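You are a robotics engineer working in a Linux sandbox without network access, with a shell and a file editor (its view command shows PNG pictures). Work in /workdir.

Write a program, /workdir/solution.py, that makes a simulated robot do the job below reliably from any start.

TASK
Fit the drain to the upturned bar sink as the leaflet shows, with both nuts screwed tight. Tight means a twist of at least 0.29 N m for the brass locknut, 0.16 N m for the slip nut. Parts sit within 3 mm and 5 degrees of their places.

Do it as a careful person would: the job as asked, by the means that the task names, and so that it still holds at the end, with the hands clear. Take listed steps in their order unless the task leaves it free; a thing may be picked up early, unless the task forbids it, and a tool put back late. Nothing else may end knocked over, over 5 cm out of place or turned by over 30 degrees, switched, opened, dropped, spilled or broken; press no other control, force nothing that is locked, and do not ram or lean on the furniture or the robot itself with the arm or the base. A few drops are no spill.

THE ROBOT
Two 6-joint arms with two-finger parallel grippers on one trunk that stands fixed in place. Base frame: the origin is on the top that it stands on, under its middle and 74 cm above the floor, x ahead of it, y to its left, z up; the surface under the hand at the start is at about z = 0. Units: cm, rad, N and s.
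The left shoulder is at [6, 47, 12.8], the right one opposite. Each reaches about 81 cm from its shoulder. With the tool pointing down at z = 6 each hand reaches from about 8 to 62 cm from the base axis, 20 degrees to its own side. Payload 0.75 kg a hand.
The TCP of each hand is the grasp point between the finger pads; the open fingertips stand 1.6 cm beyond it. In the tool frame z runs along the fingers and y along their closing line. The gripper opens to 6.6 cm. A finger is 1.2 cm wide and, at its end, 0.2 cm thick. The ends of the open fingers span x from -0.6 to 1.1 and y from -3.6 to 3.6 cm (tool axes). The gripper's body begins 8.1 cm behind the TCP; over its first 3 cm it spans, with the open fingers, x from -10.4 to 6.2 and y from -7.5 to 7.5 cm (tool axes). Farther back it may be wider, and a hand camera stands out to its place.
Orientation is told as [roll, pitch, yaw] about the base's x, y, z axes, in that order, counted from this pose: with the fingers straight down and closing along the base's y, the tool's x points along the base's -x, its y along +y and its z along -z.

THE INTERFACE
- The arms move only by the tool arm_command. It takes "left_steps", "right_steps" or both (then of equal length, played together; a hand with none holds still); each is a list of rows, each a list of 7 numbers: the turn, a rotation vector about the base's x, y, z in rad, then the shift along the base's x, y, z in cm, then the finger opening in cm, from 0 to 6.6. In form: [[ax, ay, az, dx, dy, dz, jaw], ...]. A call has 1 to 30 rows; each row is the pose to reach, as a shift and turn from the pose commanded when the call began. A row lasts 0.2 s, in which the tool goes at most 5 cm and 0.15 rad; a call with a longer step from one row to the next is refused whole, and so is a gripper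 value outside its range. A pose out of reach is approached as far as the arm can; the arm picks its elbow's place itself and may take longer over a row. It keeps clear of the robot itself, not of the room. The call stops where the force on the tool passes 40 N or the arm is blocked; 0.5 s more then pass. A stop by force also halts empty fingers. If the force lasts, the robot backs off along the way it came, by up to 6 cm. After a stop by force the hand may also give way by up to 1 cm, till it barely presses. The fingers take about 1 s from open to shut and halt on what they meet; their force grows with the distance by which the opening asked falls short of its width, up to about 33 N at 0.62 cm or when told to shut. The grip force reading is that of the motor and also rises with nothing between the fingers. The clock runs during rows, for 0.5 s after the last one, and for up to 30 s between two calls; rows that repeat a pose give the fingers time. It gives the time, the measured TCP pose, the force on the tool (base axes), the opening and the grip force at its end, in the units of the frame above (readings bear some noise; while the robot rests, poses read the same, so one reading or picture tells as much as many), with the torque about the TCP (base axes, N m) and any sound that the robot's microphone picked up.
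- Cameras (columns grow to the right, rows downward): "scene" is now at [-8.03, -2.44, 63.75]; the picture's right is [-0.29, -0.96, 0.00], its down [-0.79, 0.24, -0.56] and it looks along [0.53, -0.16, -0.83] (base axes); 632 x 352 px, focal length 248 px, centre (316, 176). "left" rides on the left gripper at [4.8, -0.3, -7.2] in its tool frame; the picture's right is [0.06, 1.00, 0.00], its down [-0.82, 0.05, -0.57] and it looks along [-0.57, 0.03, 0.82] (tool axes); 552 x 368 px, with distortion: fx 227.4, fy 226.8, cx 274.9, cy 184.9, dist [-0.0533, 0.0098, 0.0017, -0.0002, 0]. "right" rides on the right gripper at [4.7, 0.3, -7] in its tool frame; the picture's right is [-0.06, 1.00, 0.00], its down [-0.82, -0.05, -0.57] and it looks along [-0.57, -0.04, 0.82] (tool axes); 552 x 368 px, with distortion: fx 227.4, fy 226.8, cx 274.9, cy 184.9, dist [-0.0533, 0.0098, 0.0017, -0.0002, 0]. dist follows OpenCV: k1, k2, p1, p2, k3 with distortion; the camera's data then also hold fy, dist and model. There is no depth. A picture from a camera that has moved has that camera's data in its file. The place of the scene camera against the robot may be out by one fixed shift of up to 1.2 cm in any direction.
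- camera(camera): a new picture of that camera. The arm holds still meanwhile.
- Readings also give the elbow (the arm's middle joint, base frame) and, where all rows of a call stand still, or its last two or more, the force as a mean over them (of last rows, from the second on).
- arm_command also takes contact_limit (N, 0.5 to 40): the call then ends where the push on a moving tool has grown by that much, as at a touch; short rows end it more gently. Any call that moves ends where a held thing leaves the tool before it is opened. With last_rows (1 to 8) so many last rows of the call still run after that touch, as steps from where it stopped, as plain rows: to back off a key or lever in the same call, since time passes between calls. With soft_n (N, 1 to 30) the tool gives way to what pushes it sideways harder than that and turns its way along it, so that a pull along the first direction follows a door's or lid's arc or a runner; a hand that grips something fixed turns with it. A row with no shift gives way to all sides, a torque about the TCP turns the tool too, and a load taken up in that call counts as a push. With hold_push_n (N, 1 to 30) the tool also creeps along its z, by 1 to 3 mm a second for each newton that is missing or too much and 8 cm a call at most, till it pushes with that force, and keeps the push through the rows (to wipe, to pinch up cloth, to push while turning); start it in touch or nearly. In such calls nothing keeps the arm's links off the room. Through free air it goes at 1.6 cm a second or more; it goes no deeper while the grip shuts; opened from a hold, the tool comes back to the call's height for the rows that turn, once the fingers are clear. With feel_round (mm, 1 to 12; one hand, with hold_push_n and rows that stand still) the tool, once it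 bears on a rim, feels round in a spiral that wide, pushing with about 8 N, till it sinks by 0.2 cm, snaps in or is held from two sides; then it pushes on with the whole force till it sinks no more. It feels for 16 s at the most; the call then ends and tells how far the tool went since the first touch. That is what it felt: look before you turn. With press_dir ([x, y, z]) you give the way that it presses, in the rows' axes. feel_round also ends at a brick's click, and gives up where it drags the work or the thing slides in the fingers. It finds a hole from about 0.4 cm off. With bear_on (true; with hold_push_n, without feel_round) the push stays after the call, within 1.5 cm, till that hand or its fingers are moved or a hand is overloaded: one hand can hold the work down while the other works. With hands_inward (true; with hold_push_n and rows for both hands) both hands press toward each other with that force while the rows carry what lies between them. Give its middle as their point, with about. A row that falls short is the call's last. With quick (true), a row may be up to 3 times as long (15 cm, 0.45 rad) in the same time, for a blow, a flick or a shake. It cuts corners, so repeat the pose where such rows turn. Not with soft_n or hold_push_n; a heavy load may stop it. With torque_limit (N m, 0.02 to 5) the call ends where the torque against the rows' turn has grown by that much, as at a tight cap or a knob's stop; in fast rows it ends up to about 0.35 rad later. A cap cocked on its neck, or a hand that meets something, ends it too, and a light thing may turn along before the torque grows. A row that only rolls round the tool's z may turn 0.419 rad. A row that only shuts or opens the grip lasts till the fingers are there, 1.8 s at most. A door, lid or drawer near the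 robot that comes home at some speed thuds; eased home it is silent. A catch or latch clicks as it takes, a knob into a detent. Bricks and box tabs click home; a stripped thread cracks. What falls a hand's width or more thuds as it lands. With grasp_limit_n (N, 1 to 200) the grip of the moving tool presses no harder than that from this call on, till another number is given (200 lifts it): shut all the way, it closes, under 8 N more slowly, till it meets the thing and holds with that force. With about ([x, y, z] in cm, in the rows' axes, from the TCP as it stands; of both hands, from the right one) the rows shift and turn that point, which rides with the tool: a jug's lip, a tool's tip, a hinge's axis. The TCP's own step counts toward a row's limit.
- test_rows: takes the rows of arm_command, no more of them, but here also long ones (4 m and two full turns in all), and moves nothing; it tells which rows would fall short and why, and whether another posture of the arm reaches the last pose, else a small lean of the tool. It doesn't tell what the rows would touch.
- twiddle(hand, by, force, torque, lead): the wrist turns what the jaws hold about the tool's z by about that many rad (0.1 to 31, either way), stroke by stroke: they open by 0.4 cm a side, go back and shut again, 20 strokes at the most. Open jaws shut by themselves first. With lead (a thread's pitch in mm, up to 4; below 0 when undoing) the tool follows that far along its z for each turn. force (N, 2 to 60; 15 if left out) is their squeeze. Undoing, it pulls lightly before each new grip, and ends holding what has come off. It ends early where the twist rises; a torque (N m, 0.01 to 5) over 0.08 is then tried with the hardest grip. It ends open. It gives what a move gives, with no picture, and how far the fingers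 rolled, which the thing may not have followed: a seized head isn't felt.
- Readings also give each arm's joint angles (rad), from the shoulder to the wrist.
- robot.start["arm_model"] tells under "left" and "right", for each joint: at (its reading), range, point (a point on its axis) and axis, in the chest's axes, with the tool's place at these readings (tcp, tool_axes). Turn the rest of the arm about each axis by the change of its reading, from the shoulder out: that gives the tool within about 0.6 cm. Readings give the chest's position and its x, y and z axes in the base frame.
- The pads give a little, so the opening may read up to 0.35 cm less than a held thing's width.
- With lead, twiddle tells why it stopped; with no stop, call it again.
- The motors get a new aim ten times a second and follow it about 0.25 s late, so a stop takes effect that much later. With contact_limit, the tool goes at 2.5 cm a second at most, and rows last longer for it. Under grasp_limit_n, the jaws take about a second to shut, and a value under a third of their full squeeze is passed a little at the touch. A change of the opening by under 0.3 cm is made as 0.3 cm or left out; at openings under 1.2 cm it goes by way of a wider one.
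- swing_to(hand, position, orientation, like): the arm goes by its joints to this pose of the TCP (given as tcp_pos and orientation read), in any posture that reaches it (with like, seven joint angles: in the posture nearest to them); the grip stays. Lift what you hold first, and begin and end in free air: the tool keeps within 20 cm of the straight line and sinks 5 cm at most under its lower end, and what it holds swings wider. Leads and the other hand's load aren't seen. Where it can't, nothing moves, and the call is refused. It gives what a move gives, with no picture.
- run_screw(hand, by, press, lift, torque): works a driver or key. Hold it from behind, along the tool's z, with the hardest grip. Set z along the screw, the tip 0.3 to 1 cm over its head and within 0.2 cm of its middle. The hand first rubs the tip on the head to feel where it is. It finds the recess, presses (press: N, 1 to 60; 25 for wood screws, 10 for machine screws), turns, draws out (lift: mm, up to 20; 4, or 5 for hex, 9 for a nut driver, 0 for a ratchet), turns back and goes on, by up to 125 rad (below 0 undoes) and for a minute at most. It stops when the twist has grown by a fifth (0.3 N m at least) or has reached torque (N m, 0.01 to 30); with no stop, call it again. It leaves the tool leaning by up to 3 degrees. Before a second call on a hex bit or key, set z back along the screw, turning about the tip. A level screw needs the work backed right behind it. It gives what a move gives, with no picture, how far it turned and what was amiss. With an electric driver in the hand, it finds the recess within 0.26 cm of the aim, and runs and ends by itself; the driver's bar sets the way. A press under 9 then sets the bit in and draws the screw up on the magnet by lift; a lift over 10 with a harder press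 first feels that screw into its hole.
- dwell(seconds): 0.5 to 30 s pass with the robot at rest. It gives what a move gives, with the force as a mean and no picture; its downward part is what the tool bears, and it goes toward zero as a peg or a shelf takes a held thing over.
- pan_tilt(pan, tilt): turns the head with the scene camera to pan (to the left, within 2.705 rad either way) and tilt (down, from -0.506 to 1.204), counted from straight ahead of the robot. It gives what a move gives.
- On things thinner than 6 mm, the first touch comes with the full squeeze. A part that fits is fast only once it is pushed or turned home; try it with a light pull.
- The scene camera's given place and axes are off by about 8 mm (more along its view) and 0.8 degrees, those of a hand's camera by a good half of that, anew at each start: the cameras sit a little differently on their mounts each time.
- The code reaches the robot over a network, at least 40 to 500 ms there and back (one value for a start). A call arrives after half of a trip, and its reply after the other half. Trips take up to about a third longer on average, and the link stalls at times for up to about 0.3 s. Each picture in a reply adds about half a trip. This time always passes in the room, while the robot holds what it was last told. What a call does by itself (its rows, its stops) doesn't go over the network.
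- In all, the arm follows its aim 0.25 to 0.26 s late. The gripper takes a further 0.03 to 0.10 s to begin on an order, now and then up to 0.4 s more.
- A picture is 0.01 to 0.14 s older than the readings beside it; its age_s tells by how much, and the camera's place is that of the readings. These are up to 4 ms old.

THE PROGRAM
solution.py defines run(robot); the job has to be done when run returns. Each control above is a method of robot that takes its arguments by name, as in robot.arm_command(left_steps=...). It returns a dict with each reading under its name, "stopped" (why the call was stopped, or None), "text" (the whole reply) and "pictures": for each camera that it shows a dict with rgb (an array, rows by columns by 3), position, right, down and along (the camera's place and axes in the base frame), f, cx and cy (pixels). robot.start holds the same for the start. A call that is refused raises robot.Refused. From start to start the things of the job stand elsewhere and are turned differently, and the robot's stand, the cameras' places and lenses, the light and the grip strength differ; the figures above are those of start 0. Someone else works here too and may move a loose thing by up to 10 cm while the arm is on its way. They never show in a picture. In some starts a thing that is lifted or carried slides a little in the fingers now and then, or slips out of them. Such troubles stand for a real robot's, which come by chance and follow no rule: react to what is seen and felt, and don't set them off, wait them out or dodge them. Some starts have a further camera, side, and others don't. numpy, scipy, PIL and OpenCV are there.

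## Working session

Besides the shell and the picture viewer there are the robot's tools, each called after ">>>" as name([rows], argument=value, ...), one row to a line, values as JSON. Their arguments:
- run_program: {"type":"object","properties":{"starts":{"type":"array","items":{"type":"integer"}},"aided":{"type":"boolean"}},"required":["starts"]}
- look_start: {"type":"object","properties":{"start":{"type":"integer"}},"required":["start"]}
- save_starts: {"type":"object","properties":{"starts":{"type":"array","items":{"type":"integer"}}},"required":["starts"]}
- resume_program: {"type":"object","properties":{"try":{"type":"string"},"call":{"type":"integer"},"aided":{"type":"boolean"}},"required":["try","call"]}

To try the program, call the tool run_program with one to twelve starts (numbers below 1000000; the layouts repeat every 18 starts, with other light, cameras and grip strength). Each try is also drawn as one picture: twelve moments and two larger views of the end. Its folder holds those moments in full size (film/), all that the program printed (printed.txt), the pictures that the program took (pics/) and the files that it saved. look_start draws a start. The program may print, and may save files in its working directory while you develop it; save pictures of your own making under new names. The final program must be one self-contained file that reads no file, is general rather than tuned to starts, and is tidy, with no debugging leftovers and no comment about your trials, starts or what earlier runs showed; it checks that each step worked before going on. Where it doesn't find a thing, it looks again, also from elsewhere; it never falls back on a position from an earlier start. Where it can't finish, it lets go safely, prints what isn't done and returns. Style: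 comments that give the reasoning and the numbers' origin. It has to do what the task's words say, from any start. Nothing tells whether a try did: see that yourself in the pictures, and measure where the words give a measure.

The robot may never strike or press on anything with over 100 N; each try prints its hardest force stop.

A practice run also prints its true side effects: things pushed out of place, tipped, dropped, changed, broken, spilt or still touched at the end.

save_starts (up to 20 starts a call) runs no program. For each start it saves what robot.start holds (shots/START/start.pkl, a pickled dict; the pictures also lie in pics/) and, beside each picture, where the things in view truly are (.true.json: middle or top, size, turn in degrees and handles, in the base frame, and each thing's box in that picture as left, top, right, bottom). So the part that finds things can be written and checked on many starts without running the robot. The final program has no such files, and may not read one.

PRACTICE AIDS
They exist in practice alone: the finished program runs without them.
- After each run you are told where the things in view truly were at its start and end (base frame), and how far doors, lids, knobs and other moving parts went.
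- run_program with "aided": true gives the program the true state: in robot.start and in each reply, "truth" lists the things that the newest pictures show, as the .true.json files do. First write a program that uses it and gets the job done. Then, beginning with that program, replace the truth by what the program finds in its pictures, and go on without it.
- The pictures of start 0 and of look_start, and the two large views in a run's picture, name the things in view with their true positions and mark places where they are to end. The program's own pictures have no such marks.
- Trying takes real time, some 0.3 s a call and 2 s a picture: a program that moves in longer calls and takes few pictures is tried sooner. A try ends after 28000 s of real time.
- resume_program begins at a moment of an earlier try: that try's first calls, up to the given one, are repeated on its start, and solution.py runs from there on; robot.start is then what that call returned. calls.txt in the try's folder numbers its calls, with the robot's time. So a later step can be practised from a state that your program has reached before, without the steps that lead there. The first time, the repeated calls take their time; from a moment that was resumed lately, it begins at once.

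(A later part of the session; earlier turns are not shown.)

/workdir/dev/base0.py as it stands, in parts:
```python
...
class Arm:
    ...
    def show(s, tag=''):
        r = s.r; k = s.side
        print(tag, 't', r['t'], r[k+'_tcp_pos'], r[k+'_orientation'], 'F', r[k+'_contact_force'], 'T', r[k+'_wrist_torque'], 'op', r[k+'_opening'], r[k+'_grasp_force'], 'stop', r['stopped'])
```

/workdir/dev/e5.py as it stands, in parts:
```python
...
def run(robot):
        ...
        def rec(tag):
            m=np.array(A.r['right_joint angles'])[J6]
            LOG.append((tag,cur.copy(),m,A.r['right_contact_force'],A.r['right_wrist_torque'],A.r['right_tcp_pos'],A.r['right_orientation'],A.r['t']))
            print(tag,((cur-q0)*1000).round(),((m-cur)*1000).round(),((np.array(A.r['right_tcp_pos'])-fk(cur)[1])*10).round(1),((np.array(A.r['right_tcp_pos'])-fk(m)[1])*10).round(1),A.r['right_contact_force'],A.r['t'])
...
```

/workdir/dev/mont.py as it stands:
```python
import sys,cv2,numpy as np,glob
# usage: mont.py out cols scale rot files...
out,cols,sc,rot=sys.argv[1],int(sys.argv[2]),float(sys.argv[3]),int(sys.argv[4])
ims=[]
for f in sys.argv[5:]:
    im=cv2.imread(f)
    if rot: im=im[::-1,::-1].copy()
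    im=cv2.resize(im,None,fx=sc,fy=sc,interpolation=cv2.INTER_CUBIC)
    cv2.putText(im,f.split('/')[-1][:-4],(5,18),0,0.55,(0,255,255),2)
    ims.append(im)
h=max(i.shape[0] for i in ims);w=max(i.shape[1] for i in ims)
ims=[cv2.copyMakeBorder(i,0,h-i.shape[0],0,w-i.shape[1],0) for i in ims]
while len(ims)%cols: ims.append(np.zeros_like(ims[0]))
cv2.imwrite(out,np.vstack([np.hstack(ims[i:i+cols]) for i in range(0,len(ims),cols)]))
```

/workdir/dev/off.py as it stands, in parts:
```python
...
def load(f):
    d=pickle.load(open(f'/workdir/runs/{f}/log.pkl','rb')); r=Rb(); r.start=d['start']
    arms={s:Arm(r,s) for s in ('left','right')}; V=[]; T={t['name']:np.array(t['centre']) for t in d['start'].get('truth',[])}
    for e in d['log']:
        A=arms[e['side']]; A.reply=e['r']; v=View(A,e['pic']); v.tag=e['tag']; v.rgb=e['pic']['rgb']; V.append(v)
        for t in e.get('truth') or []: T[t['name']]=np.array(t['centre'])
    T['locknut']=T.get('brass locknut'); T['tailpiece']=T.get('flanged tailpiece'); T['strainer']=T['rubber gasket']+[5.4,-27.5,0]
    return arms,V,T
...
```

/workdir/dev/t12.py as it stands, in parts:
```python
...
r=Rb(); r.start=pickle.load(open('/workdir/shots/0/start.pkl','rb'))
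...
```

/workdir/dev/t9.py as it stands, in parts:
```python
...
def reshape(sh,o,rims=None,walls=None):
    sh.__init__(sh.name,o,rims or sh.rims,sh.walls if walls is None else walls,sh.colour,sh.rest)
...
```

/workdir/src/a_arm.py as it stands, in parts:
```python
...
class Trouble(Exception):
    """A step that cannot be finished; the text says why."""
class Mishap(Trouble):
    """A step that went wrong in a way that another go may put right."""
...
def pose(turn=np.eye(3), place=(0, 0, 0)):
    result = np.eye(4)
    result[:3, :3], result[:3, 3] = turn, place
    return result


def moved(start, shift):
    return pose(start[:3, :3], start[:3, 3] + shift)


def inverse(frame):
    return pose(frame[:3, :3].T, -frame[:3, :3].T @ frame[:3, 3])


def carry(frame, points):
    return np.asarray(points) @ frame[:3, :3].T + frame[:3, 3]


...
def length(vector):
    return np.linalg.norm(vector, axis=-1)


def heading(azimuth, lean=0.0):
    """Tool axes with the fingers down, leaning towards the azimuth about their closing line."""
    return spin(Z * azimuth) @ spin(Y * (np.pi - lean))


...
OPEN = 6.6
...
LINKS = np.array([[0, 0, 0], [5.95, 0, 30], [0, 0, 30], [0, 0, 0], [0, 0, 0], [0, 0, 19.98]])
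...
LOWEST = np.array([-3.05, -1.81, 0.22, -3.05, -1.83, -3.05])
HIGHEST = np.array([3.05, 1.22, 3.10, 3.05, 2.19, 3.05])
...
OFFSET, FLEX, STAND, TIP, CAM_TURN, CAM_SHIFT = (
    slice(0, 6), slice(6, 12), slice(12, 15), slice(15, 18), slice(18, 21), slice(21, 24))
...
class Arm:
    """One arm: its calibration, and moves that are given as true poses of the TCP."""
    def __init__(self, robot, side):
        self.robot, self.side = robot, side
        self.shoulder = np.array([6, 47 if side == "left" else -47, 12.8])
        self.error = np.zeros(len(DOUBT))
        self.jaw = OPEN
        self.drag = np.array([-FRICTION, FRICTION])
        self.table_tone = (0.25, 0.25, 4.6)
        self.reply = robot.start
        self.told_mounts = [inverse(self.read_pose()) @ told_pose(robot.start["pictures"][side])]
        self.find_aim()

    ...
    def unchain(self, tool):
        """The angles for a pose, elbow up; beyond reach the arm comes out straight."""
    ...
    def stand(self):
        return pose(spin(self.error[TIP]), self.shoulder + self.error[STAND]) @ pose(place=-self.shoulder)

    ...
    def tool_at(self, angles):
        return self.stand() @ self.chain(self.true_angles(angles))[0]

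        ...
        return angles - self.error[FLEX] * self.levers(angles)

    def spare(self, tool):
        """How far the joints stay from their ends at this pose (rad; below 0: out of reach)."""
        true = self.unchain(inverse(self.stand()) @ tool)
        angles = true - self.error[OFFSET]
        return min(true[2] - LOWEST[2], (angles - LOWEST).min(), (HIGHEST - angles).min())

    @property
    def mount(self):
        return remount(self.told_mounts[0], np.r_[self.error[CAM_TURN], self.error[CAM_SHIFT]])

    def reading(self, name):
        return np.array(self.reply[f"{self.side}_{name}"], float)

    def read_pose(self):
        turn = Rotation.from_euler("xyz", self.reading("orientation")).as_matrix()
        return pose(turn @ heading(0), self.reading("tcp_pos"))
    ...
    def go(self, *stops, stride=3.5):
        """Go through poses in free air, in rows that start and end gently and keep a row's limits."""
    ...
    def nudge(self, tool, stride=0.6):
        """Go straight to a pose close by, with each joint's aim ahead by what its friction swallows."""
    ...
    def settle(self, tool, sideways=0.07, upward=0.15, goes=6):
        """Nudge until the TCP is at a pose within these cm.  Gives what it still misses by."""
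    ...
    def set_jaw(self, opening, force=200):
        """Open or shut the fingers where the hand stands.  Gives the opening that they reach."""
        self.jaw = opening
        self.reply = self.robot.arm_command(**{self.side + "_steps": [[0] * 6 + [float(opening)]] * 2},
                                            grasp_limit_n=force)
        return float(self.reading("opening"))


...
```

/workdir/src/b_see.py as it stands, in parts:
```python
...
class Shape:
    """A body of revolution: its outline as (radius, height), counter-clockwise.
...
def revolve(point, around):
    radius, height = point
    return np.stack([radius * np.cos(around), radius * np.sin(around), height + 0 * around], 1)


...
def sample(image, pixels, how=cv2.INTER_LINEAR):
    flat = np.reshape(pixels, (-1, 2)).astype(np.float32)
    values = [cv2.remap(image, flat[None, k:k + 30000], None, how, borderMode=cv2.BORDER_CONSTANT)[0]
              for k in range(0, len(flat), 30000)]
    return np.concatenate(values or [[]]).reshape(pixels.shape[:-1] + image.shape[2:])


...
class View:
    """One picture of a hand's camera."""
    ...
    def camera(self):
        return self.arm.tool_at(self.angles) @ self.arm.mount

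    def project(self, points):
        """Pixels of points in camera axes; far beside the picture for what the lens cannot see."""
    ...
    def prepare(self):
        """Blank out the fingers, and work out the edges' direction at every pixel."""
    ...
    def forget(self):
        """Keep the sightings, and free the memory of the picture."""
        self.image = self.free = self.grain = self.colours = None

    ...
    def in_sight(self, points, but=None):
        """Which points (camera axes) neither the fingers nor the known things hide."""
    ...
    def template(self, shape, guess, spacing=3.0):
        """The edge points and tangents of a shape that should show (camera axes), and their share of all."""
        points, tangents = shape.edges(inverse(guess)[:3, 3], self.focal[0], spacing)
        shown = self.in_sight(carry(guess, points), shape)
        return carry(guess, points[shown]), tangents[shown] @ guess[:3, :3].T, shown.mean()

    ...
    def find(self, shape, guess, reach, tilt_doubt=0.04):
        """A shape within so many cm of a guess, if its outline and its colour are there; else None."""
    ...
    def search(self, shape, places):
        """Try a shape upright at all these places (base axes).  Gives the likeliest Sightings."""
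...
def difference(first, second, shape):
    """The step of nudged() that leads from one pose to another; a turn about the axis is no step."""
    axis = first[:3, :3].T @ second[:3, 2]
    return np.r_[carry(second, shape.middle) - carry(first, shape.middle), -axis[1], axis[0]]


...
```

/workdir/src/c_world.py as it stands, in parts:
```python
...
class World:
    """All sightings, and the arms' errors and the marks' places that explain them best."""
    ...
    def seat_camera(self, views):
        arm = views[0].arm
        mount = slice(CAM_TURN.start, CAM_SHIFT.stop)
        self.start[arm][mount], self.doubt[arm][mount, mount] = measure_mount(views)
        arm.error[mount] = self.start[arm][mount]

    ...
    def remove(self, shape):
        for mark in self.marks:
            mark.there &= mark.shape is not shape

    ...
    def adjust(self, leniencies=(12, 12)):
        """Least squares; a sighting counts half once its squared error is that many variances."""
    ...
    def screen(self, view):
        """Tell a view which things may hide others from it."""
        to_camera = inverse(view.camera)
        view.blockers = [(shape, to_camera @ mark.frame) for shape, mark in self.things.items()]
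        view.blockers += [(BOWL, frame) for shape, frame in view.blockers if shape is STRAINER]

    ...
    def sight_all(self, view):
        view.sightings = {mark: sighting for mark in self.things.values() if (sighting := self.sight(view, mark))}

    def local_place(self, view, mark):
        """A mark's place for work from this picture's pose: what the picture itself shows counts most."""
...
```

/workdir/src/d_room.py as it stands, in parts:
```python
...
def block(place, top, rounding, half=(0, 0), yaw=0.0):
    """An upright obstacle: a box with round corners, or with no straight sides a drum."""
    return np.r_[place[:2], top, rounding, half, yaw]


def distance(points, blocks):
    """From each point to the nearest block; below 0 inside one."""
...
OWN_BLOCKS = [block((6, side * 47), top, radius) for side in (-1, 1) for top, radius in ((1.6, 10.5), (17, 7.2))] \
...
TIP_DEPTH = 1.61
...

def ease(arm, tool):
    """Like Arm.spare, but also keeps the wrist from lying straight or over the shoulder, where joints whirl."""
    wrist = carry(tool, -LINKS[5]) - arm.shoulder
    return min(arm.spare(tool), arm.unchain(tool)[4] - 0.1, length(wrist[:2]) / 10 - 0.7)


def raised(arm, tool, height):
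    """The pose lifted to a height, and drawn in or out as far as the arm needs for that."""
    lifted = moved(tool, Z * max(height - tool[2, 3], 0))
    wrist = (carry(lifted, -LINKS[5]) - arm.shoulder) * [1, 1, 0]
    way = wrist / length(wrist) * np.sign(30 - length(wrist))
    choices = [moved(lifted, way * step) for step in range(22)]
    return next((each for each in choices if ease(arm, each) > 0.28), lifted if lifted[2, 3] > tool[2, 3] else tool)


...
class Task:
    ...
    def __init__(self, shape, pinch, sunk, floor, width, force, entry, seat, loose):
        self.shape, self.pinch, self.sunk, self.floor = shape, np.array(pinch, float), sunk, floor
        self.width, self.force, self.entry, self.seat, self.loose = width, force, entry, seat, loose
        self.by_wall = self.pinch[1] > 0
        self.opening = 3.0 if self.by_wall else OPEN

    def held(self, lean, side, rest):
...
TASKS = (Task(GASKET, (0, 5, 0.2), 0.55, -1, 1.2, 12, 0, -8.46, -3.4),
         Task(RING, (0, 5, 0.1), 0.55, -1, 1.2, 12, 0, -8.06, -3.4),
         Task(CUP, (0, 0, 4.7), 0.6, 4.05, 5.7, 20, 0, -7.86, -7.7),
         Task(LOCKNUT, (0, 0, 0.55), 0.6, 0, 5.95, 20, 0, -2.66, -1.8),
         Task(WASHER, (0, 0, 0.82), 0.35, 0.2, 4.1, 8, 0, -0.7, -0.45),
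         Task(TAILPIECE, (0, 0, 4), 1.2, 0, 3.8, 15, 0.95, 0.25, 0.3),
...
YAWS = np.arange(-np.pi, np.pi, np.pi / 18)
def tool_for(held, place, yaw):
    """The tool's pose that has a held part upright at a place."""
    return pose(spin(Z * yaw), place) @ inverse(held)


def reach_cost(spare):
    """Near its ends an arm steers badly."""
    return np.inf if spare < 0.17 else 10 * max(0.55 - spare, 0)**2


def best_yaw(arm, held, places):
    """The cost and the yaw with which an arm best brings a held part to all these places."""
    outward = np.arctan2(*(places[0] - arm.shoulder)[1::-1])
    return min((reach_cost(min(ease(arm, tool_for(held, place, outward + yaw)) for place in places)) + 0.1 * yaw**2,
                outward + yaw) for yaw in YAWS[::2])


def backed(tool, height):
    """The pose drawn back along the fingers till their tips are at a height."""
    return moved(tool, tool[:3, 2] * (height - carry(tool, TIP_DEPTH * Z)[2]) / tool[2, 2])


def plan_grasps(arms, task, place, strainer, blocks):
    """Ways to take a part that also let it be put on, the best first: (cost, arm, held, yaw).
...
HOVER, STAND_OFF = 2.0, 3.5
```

```bash
cd /workdir && python3 - <<'E'
p='src/a_arm.py'; s=open(p).read()
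a=s.index('    def spare(self'); b=s.index('    @property\n    def mount')
s=s[:a]+'''    def ease(self, tool):
        """How freely the arm moves at a pose: the elbow's bend (rad), or less near a joint's end.

        A straight wrist, or one over the shoulder, counts as an end too: joints whirl there.
        """
        true = self.unchain(inverse(self.stand()) @ tool)
        angles = true - self.error[OFFSET]
        wrist = length((carry(tool, -LINKS[5]) - self.shoulder)[:2])
        return min(min(true[2], angles[2]) - LOWEST[2], 2.5 * (HIGHEST - angles).min(),
                   2.5 * np.delete(angles - LOWEST, 2).min(), 1.5 * (angles[4] - 0.1), wrist / 10 - 0.7)

'''+s[b:]
open(p,'w').write(s)
p='src/d_room.py'; s=open(p).read()
a=s.index('def ease(arm'); b=s.index('def raised(')
s=s[:a]+s[b:]
import re
s=s.replace('ease(arm, ','arm.ease(')
s=s.replace('''        self.by_wall = self.pinch[1] > 0
        self.opening = 3.0 if self.by_wall else OPEN
''','''        self.by_wall = self.pinch[1] > 0
        self.opening = min(width + 1.4, OPEN)
''')
s=s.replace("def reach_cost(spare):","def reach_cost(ease):").replace("np.inf if spare < 0.17 else 10 * max(0.55 - spare, 0)**2","np.inf if ease < 0.17 else 10 * max(0.55 - ease, 0)**2")
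open(p,'w').write(s)
E
sed -i 's/ease(arm,/arm.ease(/; s/\[a-d\]_/[a-e]_/' dev/t12.py; sed -i 's/\[a-d\]_/[a-e]_/' dev/off.py
cat > src/e_job.py <<'E'


# ----------------------------------------------------------------------- job

# Poses (x, y, z, azimuth, lean) for the left hand, mirrored for the right: high above
# everything, and turned so that between them they show all of that arm's side.
SURVEY = ((27, 42, 32, 0, 0.1), (27, 44, 28, 1.2, 0.1), (38, 36, 31, 0, 0.3), (42, 16, 32, -0.8, 0.3),
          (28, 12, 33, -1.2, 0.45), (30, 24, 30, -1.2, 0.1), (17, 21, 29, -2.6, 0.1), (17, 33, 29, -1.9, 0.05))
PARK = (25, 45, 33, 0, 0.1)


def station(arm, x, y, z, azimuth, lean):
    sign = np.sign(arm.shoulder[1])
    return pose(heading(sign * azimuth, lean), (x, sign * y, z))


def aimed_at(point, azimuth, lean, away):
    """The tool's pose that shows a point so many cm from the camera, clear of the fingers."""
    turn = heading(azimuth, lean)
    return pose(turn, point - turn @ [4.75 - away * np.sin(0.3), 0, away * np.cos(0.3) - 7.15])


def spots(shape):
    """Where a shape may stand: anywhere on the table within the arms' reach."""
    step = 0.3 if shape is STRAINER else 0.5
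    grid = np.mgrid[12:48:step, -24:24:step] if shape is STRAINER else np.mgrid[-8:70:step, -68:68:step]
    return np.c_[grid.reshape(2, -1).T, np.full(grid[0].size, shape.rest)]


class Job:
    def __init__(self, robot):
        self.robot = robot
        self.arms = [Arm(robot, side) for side in ("left", "right")]
        self.world = World(self.arms)
        self.fixed = list(OWN_BLOCKS)
        self.fitted = []
        self.load = None

    @property
    def strainer(self):
        return self.world.things[STRAINER].place

    # ------------------------------------------------------------- looking

    def snap(self, arm):
        view = View(arm, self.robot.camera(camera=arm.side)["pictures"][arm.side])
        self.world.views.append(view)
        return view

    def look(self, arm):
        """Take a picture, find in it what should be there, and learn from that."""
        for old in self.world.views:
            old.forget()
        view = self.snap(arm)
        view.prepare()
        self.world.screen(view)
        if self.load:
            shape, held = self.load
            view.blockers.append((shape, inverse(arm.mount) @ held))
        self.world.sight_all(view)
        self.world.adjust()
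        return view

    def survey(self):
        """Look over the table with both hands; find everything, and calibrate the arms on it."""
        for arm in self.arms:
            arm.go(station(arm, *PARK))
        for arm in self.arms:
            views = []
            for each in SURVEY:
                arm.go(station(arm, *each))
                views.append(self.snap(arm))
            arm.go(station(arm, *PARK))
            self.world.seat_camera(views)
        views = self.world.views
        for view in views:
            view.prepare()
        for shape in (STRAINER,) + PARTS:
            self.gather(views, shape)
        self.world.adjust((1e4, 1e3, 100, 30, 12, 12))
        for _ in range(2):
            for view in views:
                self.world.screen(view)
                self.world.sight_all(view)
            self.world.adjust((30, 12, 12))
        things = self.world.things
        if STRAINER not in things:
            raise Trouble("the sink's strainer is not to be seen")
        self.fixed += self.footprint(views, self.strainer * [1, 1, 0], sink_blocks, np.arange(12, 21))
        for shape in (GASKET, RING):
            if shape in things:
                self.fixed += self.footprint(views, things[shape].place * [1, 1, 0.8], rack_blocks, (2.2, 3, 3.7, 6.3))

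    def gather(self, views, shape):
        """Mark a shape where the pictures agree best; before calibration they differ by up to 5 cm."""
        others = [mark.place for mark in self.world.things.values()]
        found = [(view, sighting, (view.camera @ sighting.frame)[:3, 3]) for view in views
                 for sighting in view.search(shape, spots(shape))]
        found = [each for each in found if all(length((each[2] - other)[:2]) > 5 for other in others)]

        def near(place):
            return {view: (sighting, at) for view, sighting, at in sorted(found, key=lambda each: each[1].merit)
                    if length((at - place)[:2]) < 5 and sighting.merit > 0.07}
        groups = [near(place) for _, _, place in found]
        best = max(groups, key=lambda group: sum(sighting.merit**2 for sighting, _ in group.values()), default={})
        if sum(sighting.merit**2 for sighting, _ in best.values()) > (0.06 if shape.colour else 0.02):
            place = np.median([at for _, at in best.values()], 0)
            mark = self.world.add(shape, np.r_[place[:2], shape.rest], (10, 10, 0.5 if shape is STRAINER else 0.02))
            for view, (sighting, _) in best.items():
                view.sightings[mark] = sighting

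    def footprint(self, views, place, blocks_at, radii):
        """The blocks of a fixture, turned so that they cover just what is not bare table."""
        points = place + np.vstack([revolve((radius, 0), YAWS) for radius in radii])
        covered = np.zeros(len(points))
        for view in views:
            own = carry(inverse(view.camera), points)
            covered += view.in_sight(own) * (0.5 - sample(view.colours["table"], view.project(own)))
        return max((blocks_at(place, yaw) for yaw in np.arange(0, np.pi, np.pi / 36)),
                   key=lambda blocks: covered @ np.clip(0.5 - distance(points, blocks), 0, 1))

    def study_strainer(self, arm):
        """Close pictures of the strainer from several sides: they calibrate the arm just where it must be exact."""
        outward = np.arctan2(*(self.strainer - arm.shoulder)[1::-1])
        for turn, least, away in ((0.6, 0.5, 15), (0, 0.15, 17), (-0.6, 0.5, 15), (0, 0.85, 15)):
            tools = [aimed_at(self.strainer, outward + turn, lean, away) for lean in np.arange(least, 1.2, 0.05)]
            tool = next((each for each in tools if arm.ease(each) > 0.3), None)
            if tool is not None:
                self.travel(arm, tool)
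                self.look(arm)
        mark = self.world.things[STRAINER]
        if sum(mark in view.sightings for view in self.world.views[-4:]) < 2:
            raise Trouble(f"the {arm.side} hand cannot make out the strainer")

    # -------------------------------------------------------------- moving

    def blocks(self, but=None):
        return self.fixed + [block(mark.place, mark.place[2] + shape.top, shape.radius)
                             for shape, mark in self.world.things.items() if shape is not but]

    def travel(self, arm, goal):
        """Up over everything, across, and down; the other arm makes way first."""
        for other in self.arms:
            if other is not arm and length(other.tool[:3, 3] - station(other, *PARK)[:3, 3]) > 3:
                self.fly(other, station(other, *PARK))
        self.fly(arm, goal)

    def fly(self, arm, goal):
        start = arm.tool_at(arm.aimed)
        hang = 2.0 + (self.load[0].top if self.load else 0) * 0.8
        height = max(each[2] for each in self.blocks() if each[2] < 60) + hang + 3
        if not arm.go(raised(arm, start, height), raised(arm, goal, height), goal):
            raise Mishap(f"the {arm.side} arm was stopped on its way: {arm.reply['stopped']}")

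    # ------------------------------------------------------------ handling

    def pick(self, task):
        shape = task.shape
        mark = self.world.things[shape]
        plans = plan_grasps(self.arms, task, mark.place, self.strainer, self.blocks(but=shape))
        if not plans:
            raise Trouble(f"no hand can take the {shape.name} where it lies")
        _, arm, held, yaw = plans[0]
        above = mark.place[2] + shape.top + STAND_OFF
        arm.jaw = task.opening
        self.travel(arm, backed(tool_for(held, mark.place, yaw), above))
        view = self.look(arm)
        if mark not in view.sightings:
            raise Mishap(f"the {shape.name} is not where it was")
        grasp = tool_for(held, self.world.local_place(view, mark), yaw)
        near = backed(grasp, mark.place[2] + shape.top + 0.7)
        arm.nudge(near)
        arm.settle(near, upward=0.3)
        arm.nudge(grasp)
        miss = arm.settle(grasp, sideways=0.1, upward=0.1)
        width = arm.set_jaw(0, task.force)
        note("grip", shape.name, miss, width, arm.reading("grasp_force"))
        self.world.remove(shape)
        self.load = shape, held
        arm.go(backed(grasp, above), stride=1.5)
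        self.check_load(arm, self.look(arm))
        return arm

    def check_load(self, arm, view):
        """Measure how the part sits in the fingers now."""
        shape, held = self.load
        view.blockers = [each for each in view.blockers if each[0] is not shape]
        sighting = view.find(shape, inverse(arm.mount) @ held, 0.6, 0.12)
        if sighting is None:
            raise Mishap(f"the {shape.name} is not in the hand")
        note("held", difference(held, arm.mount @ sighting.frame, shape), sighting.quality, np.sqrt(np.diag(sighting.spread)))
        self.load = shape, arm.mount @ sighting.frame
        debug_view(view, [(shape, sighting.frame)])

    def put(self, arm, task):
        shape = task.shape
        base = self.world.things[{TAILPIECE: WASHER, SLIP_NUT: TAILPIECE}.get(shape, STRAINER)]

        def over(height):
            return tool_for(self.load[1], np.r_[axis[:2], self.strainer[2] + height], yaw)
        axis = base.place
        _, yaw = best_yaw(arm, self.load[1], [self.strainer + Z * (task.entry + HOVER), self.strainer + Z * task.loose])
        hover = over(task.entry + HOVER)
        aside = 0 if task.by_wall else shape.radius + 2.5
        self.travel(arm, max((moved(hover, hover[:3, 1] * side * aside) for side in (-1, 1)), key=arm.ease))
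        view = self.look(arm)
        self.check_load(arm, view)
        axis = self.world.local_place(view, base)
        note("axis", axis, base.place, base in view.sightings)
        arm.nudge(over(task.entry + HOVER), stride=1.0)
        arm.nudge(over(task.entry + 0.6))
        note("over", arm.settle(over(task.entry + 0.6), upward=0.2))
        top = task.entry + 0.6
        for height in np.linspace(top, task.loose, int(np.ceil((top - task.loose) / 0.8)) + 1)[1:]:
            arm.nudge(over(height))
            miss = arm.settle(over(height), sideways=0.12, upward=0.25, goes=3)
            note("down", height, miss, arm.reading("contact_force"))
            if miss[2] > 0.3:
                break
        debug_view(self.snap(arm), [])
        arm.set_jaw(task.width + 0.6 if task.by_wall else task.opening)
        self.load = None
        self.world.add(shape, np.r_[axis[:2], self.strainer[2] + task.seat], (0.2, 0.2, 0.5))
        tool = arm.tool
        clear = max(self.strainer[2], self.strainer[2] + task.loose + shape.top) + 2
        arm.nudge(moved(tool, Z * (clear - tool[2, 3] + TIP_DEPTH)) if task.by_wall else backed(tool, clear))
        self.inspect(arm, shape)

    def inspect(self, arm, shape):
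        mark = self.world.things[shape]
        outward = np.arctan2(*(self.strainer - arm.shoulder)[1::-1])
        point = mark.place + Z * (shape.top if shape.top > 3 else 0)
        tools = [aimed_at(point, outward, lean, 22 if shape.radius > 5 else 15) for lean in np.arange(0.3, 1.2, 0.05)]
        arm.jaw = OPEN
        arm.go(next(each for each in tools if arm.ease(each) > 0.3))
        view = self.look(arm)
        sighting = view.sightings.get(mark)
        if sighting:
            frame = view.camera @ sighting.frame
            note("seat", shape.name, frame[:3, 3] - self.strainer, frame[:2, 2], sighting.quality)
        debug_view(view, [(m.shape, s.frame) for m, s in view.sightings.items()])
E
cat > dev/hooks.py <<'E'

# ------------------------------------------------------------------ dev hooks
import pickle,time,os,sys,traceback
np.set_printoptions(precision=3,suppress=True,linewidth=200)
T0=time.time(); NPIC=[0]; ROBOT=[None]
def note(*a): print('  [c%d %ds]'%(ROBOT[0].calls,time.time()-T0),*[round(float(x),3) if isinstance(x,(float,np.floating)) else x for x in a],flush=True)
def debug_view(view,items):
    im=cv2.resize(np.clip(255*(np.clip(view.image[:,:,::-1],0,255)/255.)**0.8,0,255).astype(np.uint8),None,fx=2,fy=2,interpolation=cv2.INTER_CUBIC)
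    for shape,fr in items:
        for u in view.project(view.template(shape,fr,5)[0]): cv2.circle(im,tuple(int(a) for a in np.round((u+.5)*2-.5)),1,(0,255,0),-1)
    cv2.imwrite('dbg_%03d.jpg'%ROBOT[0].calls,im[::-1,::-1])
class Counted:
    def __init__(s,r,calls): s.r=r; s.calls=calls; s.start=r.start; s.Refused=r.Refused; s.truth={}; s.seen(r.start)
    def seen(s,reply):
        for t in reply.get('truth') or []: s.truth[t['name']]=t
    def __getattr__(s,n):
        f=getattr(s.r,n)
        def g(**k):
            s.calls+=1; reply=f(**k); s.seen(reply)
            if reply.get('stopped') or 'out of reach' in reply.get('text',''): note('STOPPED',n,reply.get('stopped'),reply['text'][:300].replace('\n',' | '))
            return reply
        return g
NAMED={k:v for k,v in list(globals().items()) if isinstance(v,Shape) or isinstance(v,type) and v.__module__==Shape.__module__}
NAMED.update({'task%d'%i:t for i,t in enumerate(TASKS)})
class P(pickle.Pickler):
    def persistent_id(s,o):
        if o is ROBOT[0]: return 'robot'
        if isinstance(o,(Shape,type,Task)):
            for k,v in NAMED.items():
                if v is o: return k
class U(pickle.Unpickler):
    def persistent_load(s,k): return ROBOT[0] if k=='robot' else NAMED[k]
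def save(job,tag):
    for v in job.world.views: v.forget()
    for a in job.arms: a.reply={k:v for k,v in a.reply.items() if k!='pictures'}
    with open('ck_%s.pkl'%tag,'wb') as f: P(f).dump((job,ROBOT[0].calls))
    note('CHECKPOINT',tag)
def begin(robot,path=None):
    ROBOT[0]=Counted(robot,0)
    if path is None: return Job(ROBOT[0])
    job,ROBOT[0].calls=U(open('/workdir/runs/'+path,'rb')).load()
    return job
def report(job):
    for sh,m in job.world.things.items(): note(sh.name,m.place,sum(m in v.sightings for v in job.world.views))
E
cat > dev/r1.py <<'E'
def run(robot):
    job=begin(robot)
    job.survey(); report(job); note(np.array(job.fixed)[6:]); save(job,'survey')
    for arm in job.arms[::-1]: job.study_strainer(arm)
    report(job); save(job,'0')
    for k,task in enumerate(TASKS[:4]):
        arm=job.pick(task); save(job,'%dheld'%k); job.put(arm,task); save(job,'%d'%(k+1))
E
cat > dev/mk.sh <<'E'
#!/bin/bash
cd /workdir; cat src/[a-e]_*.py dev/hooks.py $1 > solution.py; python3 -c "import ast;ast.parse(open('solution.py').read())"
E
chmod +x dev/mk.sh; dev/mk.sh dev/r1.py
# offline test of the survey's second half on logged data
cat > dev/t13.py <<'E'
import pickle,sys,time,glob
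for f in sorted(glob.glob('/workdir/src/[a-e]_*.py')): exec(compile(open(f).read(),f,'exec'))
np.set_printoptions(precision=2,suppress=True,linewidth=200)
class Rb: pass
for f in sys.argv[1:]:
    d=pickle.load(open(f'/workdir/runs/{f}/log.pkl','rb')); r=Rb(); r.start=d['start']; job=Job(r)
    arms={a.side:a for a in job.arms}; L={s:[e for e in d['log'] if e['side']==s and e['tag']=='survey'] for s in arms}
    T={t['name']:np.array(t['centre']) for e in d['log'] for t in e['truth']}
    def snap(arm):
        e=L[arm.side].pop(0) if len(L[arm.side])>1 else L[arm.side][0]; arm.reply=e['r']; v=View(arm,e['pic']); job.world.views.append(v); return v
    job.snap=snap
    for a in job.arms: a.go=lambda *k: True
    t0=time.time(); job.survey(); print(time.time()-t0,T)
    for sh,m in job.world.things.items(): print(sh.name,m.place,sum(m in v.sightings for v in job.world.views))
    print(np.array(job.fixed)[6:])
E
python3 dev/t13.py 008_start1 008_start8
```

```text
21.344082832336426 {'rubber gasket': array([17. , 27.5,  1.8]), 'friction ring': array([32. , 27.5,  1.7]), 'pressure cup': array([ 40.9, -19.6,   2.6]), 'sealing washer': array([ 11.9, -22. ,   0.8]), 'flanged tailpiece': array([ 45.2, -35.7,   4. ]), 'brass locknut': array([ 23.3, -27.5,   0.6]), 'slip nut': array([24.4, 45.3,  0.8]), 'drain leaflet': array([50.3, 24.1, 13.3])}
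strainer [22.42  0.08 19.94] 8
rubber gasket [16.97 27.62  1.59] 2
friction ring [31.97 27.64  1.61] 6
pressure cup [ 40.93 -19.56  -0.  ] 9
locknut [ 23.31 -27.39  -0.  ] 5
sealing washer [ 11.89 -21.97   0.  ] 5
tailpiece [ 45.22 -35.65   0.  ] 3
slip nut [24.36 45.48 -0.  ] 3
[[22.42  0.08  1.2   1.   12.3  14.    0.  ]
 [22.42  0.08  2.5   0.    5.   17.3   0.  ]
 [22.42  0.08 11.5   2.    8.3  10.    0.  ]
 [16.97 27.62  1.6   0.    6.7   1.7   0.  ]
 [12.47 27.62  1.6   0.    0.8   3.    0.  ]
 [21.47 27.62  1.6   0.    0.8   3.    0.  ]
 [31.97 27.64  1.6   0.    6.7   1.7   0.09]
 [27.48 27.25  1.6   0.    0.8   3.    0.09]
 [36.45 28.04  1.6   0.    0.8   3.    0.09]]
18.924390077590942 {'rubber gasket': array([22. , 27.5,  1.8]), 'friction ring': array([37. , 27.5,  1.7]), 'pressure cup': array([ 39.1, -33.2,   2.6]), 'sealing washer': array([  2.2, -15.9,   0.8]), 'flanged tailpiece': array([ 40.1, -19.4,   4. ]), 'brass locknut': array([  8. , -32.8,   0.6]), 'slip nut': array([33.3, 48.8,  0.8]), 'drain leaflet': array([57.3, 20.7, 13.3])}
strainer [27.54  0.47 19.91] 9
rubber gasket [21.87 27.98  1.59] 6
friction ring [36.86 28.14  1.61] 6
pressure cup [ 39.51 -32.85  -0.  ] 5
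locknut [  8.16 -32.6   -0.  ] 1
sealing washer [  2.28 -15.72   0.  ] 5
tailpiece [ 40.32 -19.    -0.  ] 8
slip nut [33.03 49.55  0.  ] 4
[[27.54  0.47  1.2   1.   12.3  14.    0.  ]
 [27.54  0.47  2.5   0.    5.   17.3   0.  ]
 [27.54  0.47 11.5   2.    8.3  10.    0.  ]
 [21.87 27.98  1.6   0.    6.7   1.7   0.09]
 [17.39 27.59  1.6   0.    0.8   3.    0.09]
 [26.36 28.37  1.6   0.    0.8   3.    0.09]
 [36.86 28.14  1.6   0.    6.7   1.7   0.09]
 [32.38 27.74  1.6   0.    0.8   3.    0.09]
 [41.35 28.53  1.6   0.    0.8   3.    0.09]]
```

>>> run_program(starts=[6], aided=true)

```text
start 6: the program ran to its end; ended at 326 s after 173 calls; force stops 0; side effects: none; picture: runs/010_start6/film.png
truly, at the start (base frame, cm): rubber gasket middle [22.0, 27.5, 1.8], turned -90.0 degrees; friction ring middle [37.0, 27.5, 1.7], turned -90.0 degrees; pressure cup middle [50.2, -13.3, 2.6], turned -147.0 degrees; sealing washer middle [17.3, -23.2, 0.8], turned 18.0 degrees; flanged tailpiece middle [41.2, -39.1, 4.0], turned -134.0 degrees; brass locknut middle [8.4, -31.2, 0.6], turned -169.0 degrees; slip nut middle [32.4, 40.9, 0.8], turned -170.0 degrees; drain leaflet middle [55.8, 27.9, 13.3], turned -86.0 degrees
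truly, at the end (base frame, cm): rubber gasket middle [27.6, 0.0, 11.4], turned -125.0 degrees; friction ring middle [27.6, 0.0, 11.7], turned -12.0 degrees; pressure cup middle [27.5, 0.0, 14.4], turned -143.0 degrees; sealing washer middle [17.3, -23.2, 0.8], turned 18.0 degrees; flanged tailpiece middle [41.2, -39.1, 4.0], turned -134.0 degrees; brass locknut middle [27.5, 0.0, 18.3], turned -64.0 degrees; slip nut middle [32.4, 40.9, 0.8], turned -170.0 degrees; drain leaflet middle [55.8, 27.9, 13.3], turned -86.0 degrees
 1held
  [c98 305s] held [-0.011 -0.002  0.004  0.002  0.002] 0.75 [0.016 0.013 0.021 0.004 0.006]
  [c98 305s] axis [27.815 -0.368 19.993] [27.805 -0.378 19.973] True
  [c106 326s] over [-0.023  0.02  -0.031]
  [c107 330s] down -0.2 [ 0.013 -0.053  0.05 ] [ 1.5 -6.   2.5]
  [c109 335s] down -1.0 [-0.072 -0.028 -0.056] [ 1.8 -4.9  1.6]
  [c113 344s] down -1.8 [ 0.117 -0.133  0.047] [-0.6  0.9 -0.4]
  [c114 347s] down -2.6 [ 0.067  0.025 -0.053] [ 2.6 -5.4  1.6]
  [c115 350s] down -3.4 [-0.029 -0.017 -0.133] [ 2.4 -5.6  1.8]
  [c120 364s] seat friction ring [ 0.086  0.032 -8.375] [-0.006  0.017] 0.963
  [c120 364s] CHECKPOINT 2
  [c126 384s] grip pressure cup [-0.008  0.077 -0.062] 5.62 18.1
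  [c128 390s] held [-0.098 -0.008 -0.21  -0.005 -0.023] 0.947 [0.01  0.01  0.019 0.004 0.003]
  [c128 390s] CHECKPOINT 2held
  [c130 402s] held [-0.     0.002  0.006  0.     0.   ] 0.919 [0.01  0.01  0.019 0.004 0.003]
  [c130 402s] axis [27.747 -0.398 19.977] [27.764 -0.405 19.968] True
  [c132 410s] over [-0.009  0.032  0.   ]
  [c133 413s] down -0.155 [-0.021  0.029 -0.033] [3.8 5.2 1.9]
  [c134 415s] down -0.909 [-0.048  0.061 -0.018] [2.3 6.5 1.6]
  [c137 422s] down -1.664 [-0.035 -0.08  -0.046] [1.3 4.2 0. ]
  [c138 424s] down -2.418 [-0.054 -0.078  0.007] [2.  3.9 0.6]
  [c139 426s] down -3.173 [ 0.045  0.035 -0.028] [2.8 6.  0.5]
  [c140 427s] down -3.927 [ 0.055 -0.021  0.011] [2.8 5.2 1. ]
  [c141 429s] down -4.682 [ 0.022 -0.058  0.034] [2.4 5.2 0.6]
  [c144 434s] down -5.436 [ 0.031 -0.114  0.073] [-1.9 -3.8 -2.2]
  [c145 436s] down -6.191 [0.076 0.011 0.045] [2.1 5.2 0.9]
  [c146 439s] down -6.945 [ 0.004 -0.016 -0.086] [2.9 5.8 1.3]
  [c147 441s] down -7.7 [ 0.01  -0.038  0.172] [2.6 4.5 0.6]
  [c152 452s] seat pressure cup [ 0.031  0.051 -8.2  ] [-0.011 -0.011] 0.886
  [c152 452s] CHECKPOINT 3
  [c157 466s] grip locknut [-0.031  0.052 -0.026] 5.81 19.2
  [c159 471s] held [ 0.007 -0.005 -0.117 -0.005  0.013] 0.805 [0.009 0.009 0.028 0.008 0.007]
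  [c159 471s] CHECKPOINT 3held
  [c161 484s] held [-0.018 -0.002  0.006  0.001 -0.005] 0.804 [0.009 0.009 0.028 0.008 0.008]
  [c161 484s] axis [27.75  -0.383 19.968] [27.75  -0.383 19.968] False
  [c165 493s] over [0.028 0.036 0.016]
  [c166 495s] down -0.2 [ 0.007  0.064 -0.041] [1.5 5.6 1. ]
  [c167 497s] down -1.0 [ 0.008 -0.017 -0.011] [2.2 5.7 2.3]
  [c168 499s] down -1.8 [ 0.044  0.032 -0.088] [-2.  -2.1 -1.8]
  [c173 511s] seat locknut [ 0.004  0.027 -2.266] [-0.002  0.004] 0.873
  [c173 511s] CHECKPOINT 4
```

```bash
cd /workdir && head -70 runs/010_start6/printed.txt; ls runs/010_start6/dbg*; python3 dev/mont.py tmp/m.png 4 0.42 0 runs/010_start6/dbg_*.jpg
```

```text
  [c36 101s] strainer [28.076 -0.536 19.964] 10
  [c36 101s] rubber gasket [23.135 27.094  1.591] 5
  [c36 101s] friction ring [38.134 26.8    1.611] 5
  [c36 101s] pressure cup [ 50.609 -14.334  -0.007] 10
  [c36 101s] locknut [  8.378 -31.354  -0.   ] 2
  [c36 101s] sealing washer [ 17.412 -23.573   0.004] 4
  [c36 101s] tailpiece [ 41.046 -39.898  -0.001] 3
  [c36 101s] slip nut [33.82  40.32   0.001] 2
  [c36 101s] [[28.076 -0.536  1.2    1.    12.3   14.     0.   ]
 [28.076 -0.536  2.5    0.     5.    17.3    0.   ]
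 [28.076 -0.536 11.5    2.     8.3   10.     0.   ]
 [23.135 27.094  1.6    0.     6.7    1.7    3.054]
 [27.618 26.701  1.6    0.     0.8    3.     3.054]
 [18.652 27.486  1.6    0.     0.8    3.     3.054]
 [38.134 26.8    1.6    0.     6.7    1.7    0.   ]
 [33.634 26.8    1.6    0.     0.8    3.     0.   ]
 [42.634 26.8    1.6    0.     0.8    3.     0.   ]]
  [c36 101s] CHECKPOINT survey
  [c53 165s] strainer [28.025 -0.504 19.988] 18
  [c53 165s] rubber gasket [23.1   27.123  1.586] 9
  [c53 165s] friction ring [38.106 26.866  1.62 ] 9
  [c53 165s] pressure cup [ 50.594 -14.279  -0.012] 16
  [c53 165s] locknut [  8.361 -31.288  -0.003] 4
  [c53 165s] sealing washer [ 17.38  -23.53    0.009] 6
  [c53 165s] tailpiece [ 40.998 -39.845   0.002] 6
  [c53 165s] slip nut [33.794 40.401 -0.001] 5
  [c53 165s] CHECKPOINT 0
  [c60 185s] grip rubber gasket [0.004 0.003 0.01 ] 1.01 13.2
  [c62 191s] held [-0.155  0.044 -0.192 -0.018 -0.012] 0.869 [0.015 0.012 0.018 0.004 0.005]
  [c62 191s] CHECKPOINT 0held
  [c64 205s] held [-0.009  0.002  0.003 -0.001  0.001] 0.849 [0.015 0.012 0.019 0.004 0.006]
  [c64 205s] axis [27.929 -0.42  20.006] [27.959 -0.469 19.967] True
  [c70 221s] over [ 0.051 -0.002 -0.178]
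  [c72 226s] down -0.2 [-0.082  0.025 -0.184] [-1.6  1.9 -1. ]
  [c73 229s] down -1.0 [ 0.001 -0.059  0.011] [ 3.6 -5.3  1.4]
  [c74 232s] down -1.8 [ 0.037 -0.072 -0.021] [ 2.1 -4.6  1.3]
  [c75 235s] down -2.6 [-0.035  0.064 -0.051] [ 3.7 -4.5  0.8]
  [c77 242s] down -3.4 [ 0.036 -0.002  0.193] [ 0.6 -0.6 -1.5]
  [c82 253s] seat rubber gasket [ 0.131 -0.085 -8.848] [ 0.004 -0.005] 0.897
  [c82 253s] CHECKPOINT 1
  [c94 285s] grip friction ring [-0.024  0.003  0.078] 1.13 11.8
  [c96 290s] held [ 0.119 -0.015  0.179  0.007  0.003] 0.785 [0.016 0.012 0.021 0.004 0.006]
  [c96 290s] CHECKPOINT 1held
  [c98 305s] held [-0.011 -0.002  0.004  0.002  0.002] 0.75 [0.016 0.013 0.021 0.004 0.006]
  [c98 305s] axis [27.815 -0.368 19.993] [27.805 -0.378 19.973] True
  [c106 326s] over [-0.023  0.02  -0.031]
  [c107 330s] down -0.2 [ 0.013 -0.053  0.05 ] [ 1.5 -6.   2.5]
  [c109 335s] down -1.0 [-0.072 -0.028 -0.056] [ 1.8 -4.9  1.6]
  [c113 344s] down -1.8 [ 0.117 -0.133  0.047] [-0.6  0.9 -0.4]
  [c114 347s] down -2.6 [ 0.067  0.025 -0.053] [ 2.6 -5.4  1.6]
  [c115 350s] down -3.4 [-0.029 -0.017 -0.133] [ 2.4 -5.6  1.8]
  [c120 364s] seat friction ring [ 0.086  0.032 -8.375] [-0.006  0.017] 0.963
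  [c120 364s] CHECKPOINT 2
  [c126 384s] grip pressure cup [-0.008  0.077 -0.062] 5.62 18.1
  [c128 390s] held [-0.098 -0.008 -0.21  -0.005 -0.023] 0.947 [0.01  0.01  0.019 0.004 0.003]
  [c128 390s] CHECKPOINT 2held
  [c130 402s] held [-0.     0.002  0.006  0.     0.   ] 0.919 [0.01  0.01  0.019 0.004 0.003]
  [c130 402s] axis [27.747 -0.398 19.977] [27.764 -0.405 19.968] True
  [c132 410s] over [-0.009  0.032  0.   ]
  [c133 413s] down -0.155 [-0.021  0.029 -0.033] [3.8 5.2 1.9]
  [c134 415s] down -0.909 [-0.048  0.061 -0.018] [2.3 6.5 1.6]
  [c137 422s] down -1.664 [-0.035 -0.08  -0.046] [1.3 4.2 0. ]
  [c138 424s] down -2.418 [-0.054 -0.078  0.007] [2.  3.9 0.6]
  [c139 426s] down -3.173 [ 0.045  0.035 -0.028] [2.8 6.  0.5]
  [c140 427s] down -3.927 [ 0.055 -0.021  0.011] [2.8 5.2 1. ]
  [c141 429s] down -4.682 [ 0.022 -0.058  0.034] [2.4 5.2 0.6]
  [c144 434s] down -5.436 [ 0.031 -0.114  0.073] [-1.9 -3.8 -2.2]
  [c145 436s] down -6.191 [0.076 0.011 0.045] [2.1 5.2 0.9]
  [c146 439s] down -6.945 [ 0.004 -0.016 -0.086] [2.9 5.8 1.3]
  [c147 441s] down -7.7 [ 0.01  -0.038  0.172] [2.6 4.5 0.6]
runs/010_start6/dbg_062.jpg
runs/010_start6/dbg_064.jpg
runs/010_start6/dbg_078.jpg
runs/010_start6/dbg_082.jpg
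runs/010_start6/dbg_096.jpg
runs/010_start6/dbg_098.jpg
runs/010_start6/dbg_116.jpg
runs/010_start6/dbg_120.jpg
runs/010_start6/dbg_128.jpg
runs/010_start6/dbg_130.jpg
runs/010_start6/dbg_148.jpg
runs/010_start6/dbg_152.jpg
runs/010_start6/dbg_159.jpg
runs/010_start6/dbg_161.jpg
runs/010_start6/dbg_169.jpg
runs/010_start6/dbg_173.jpg
```

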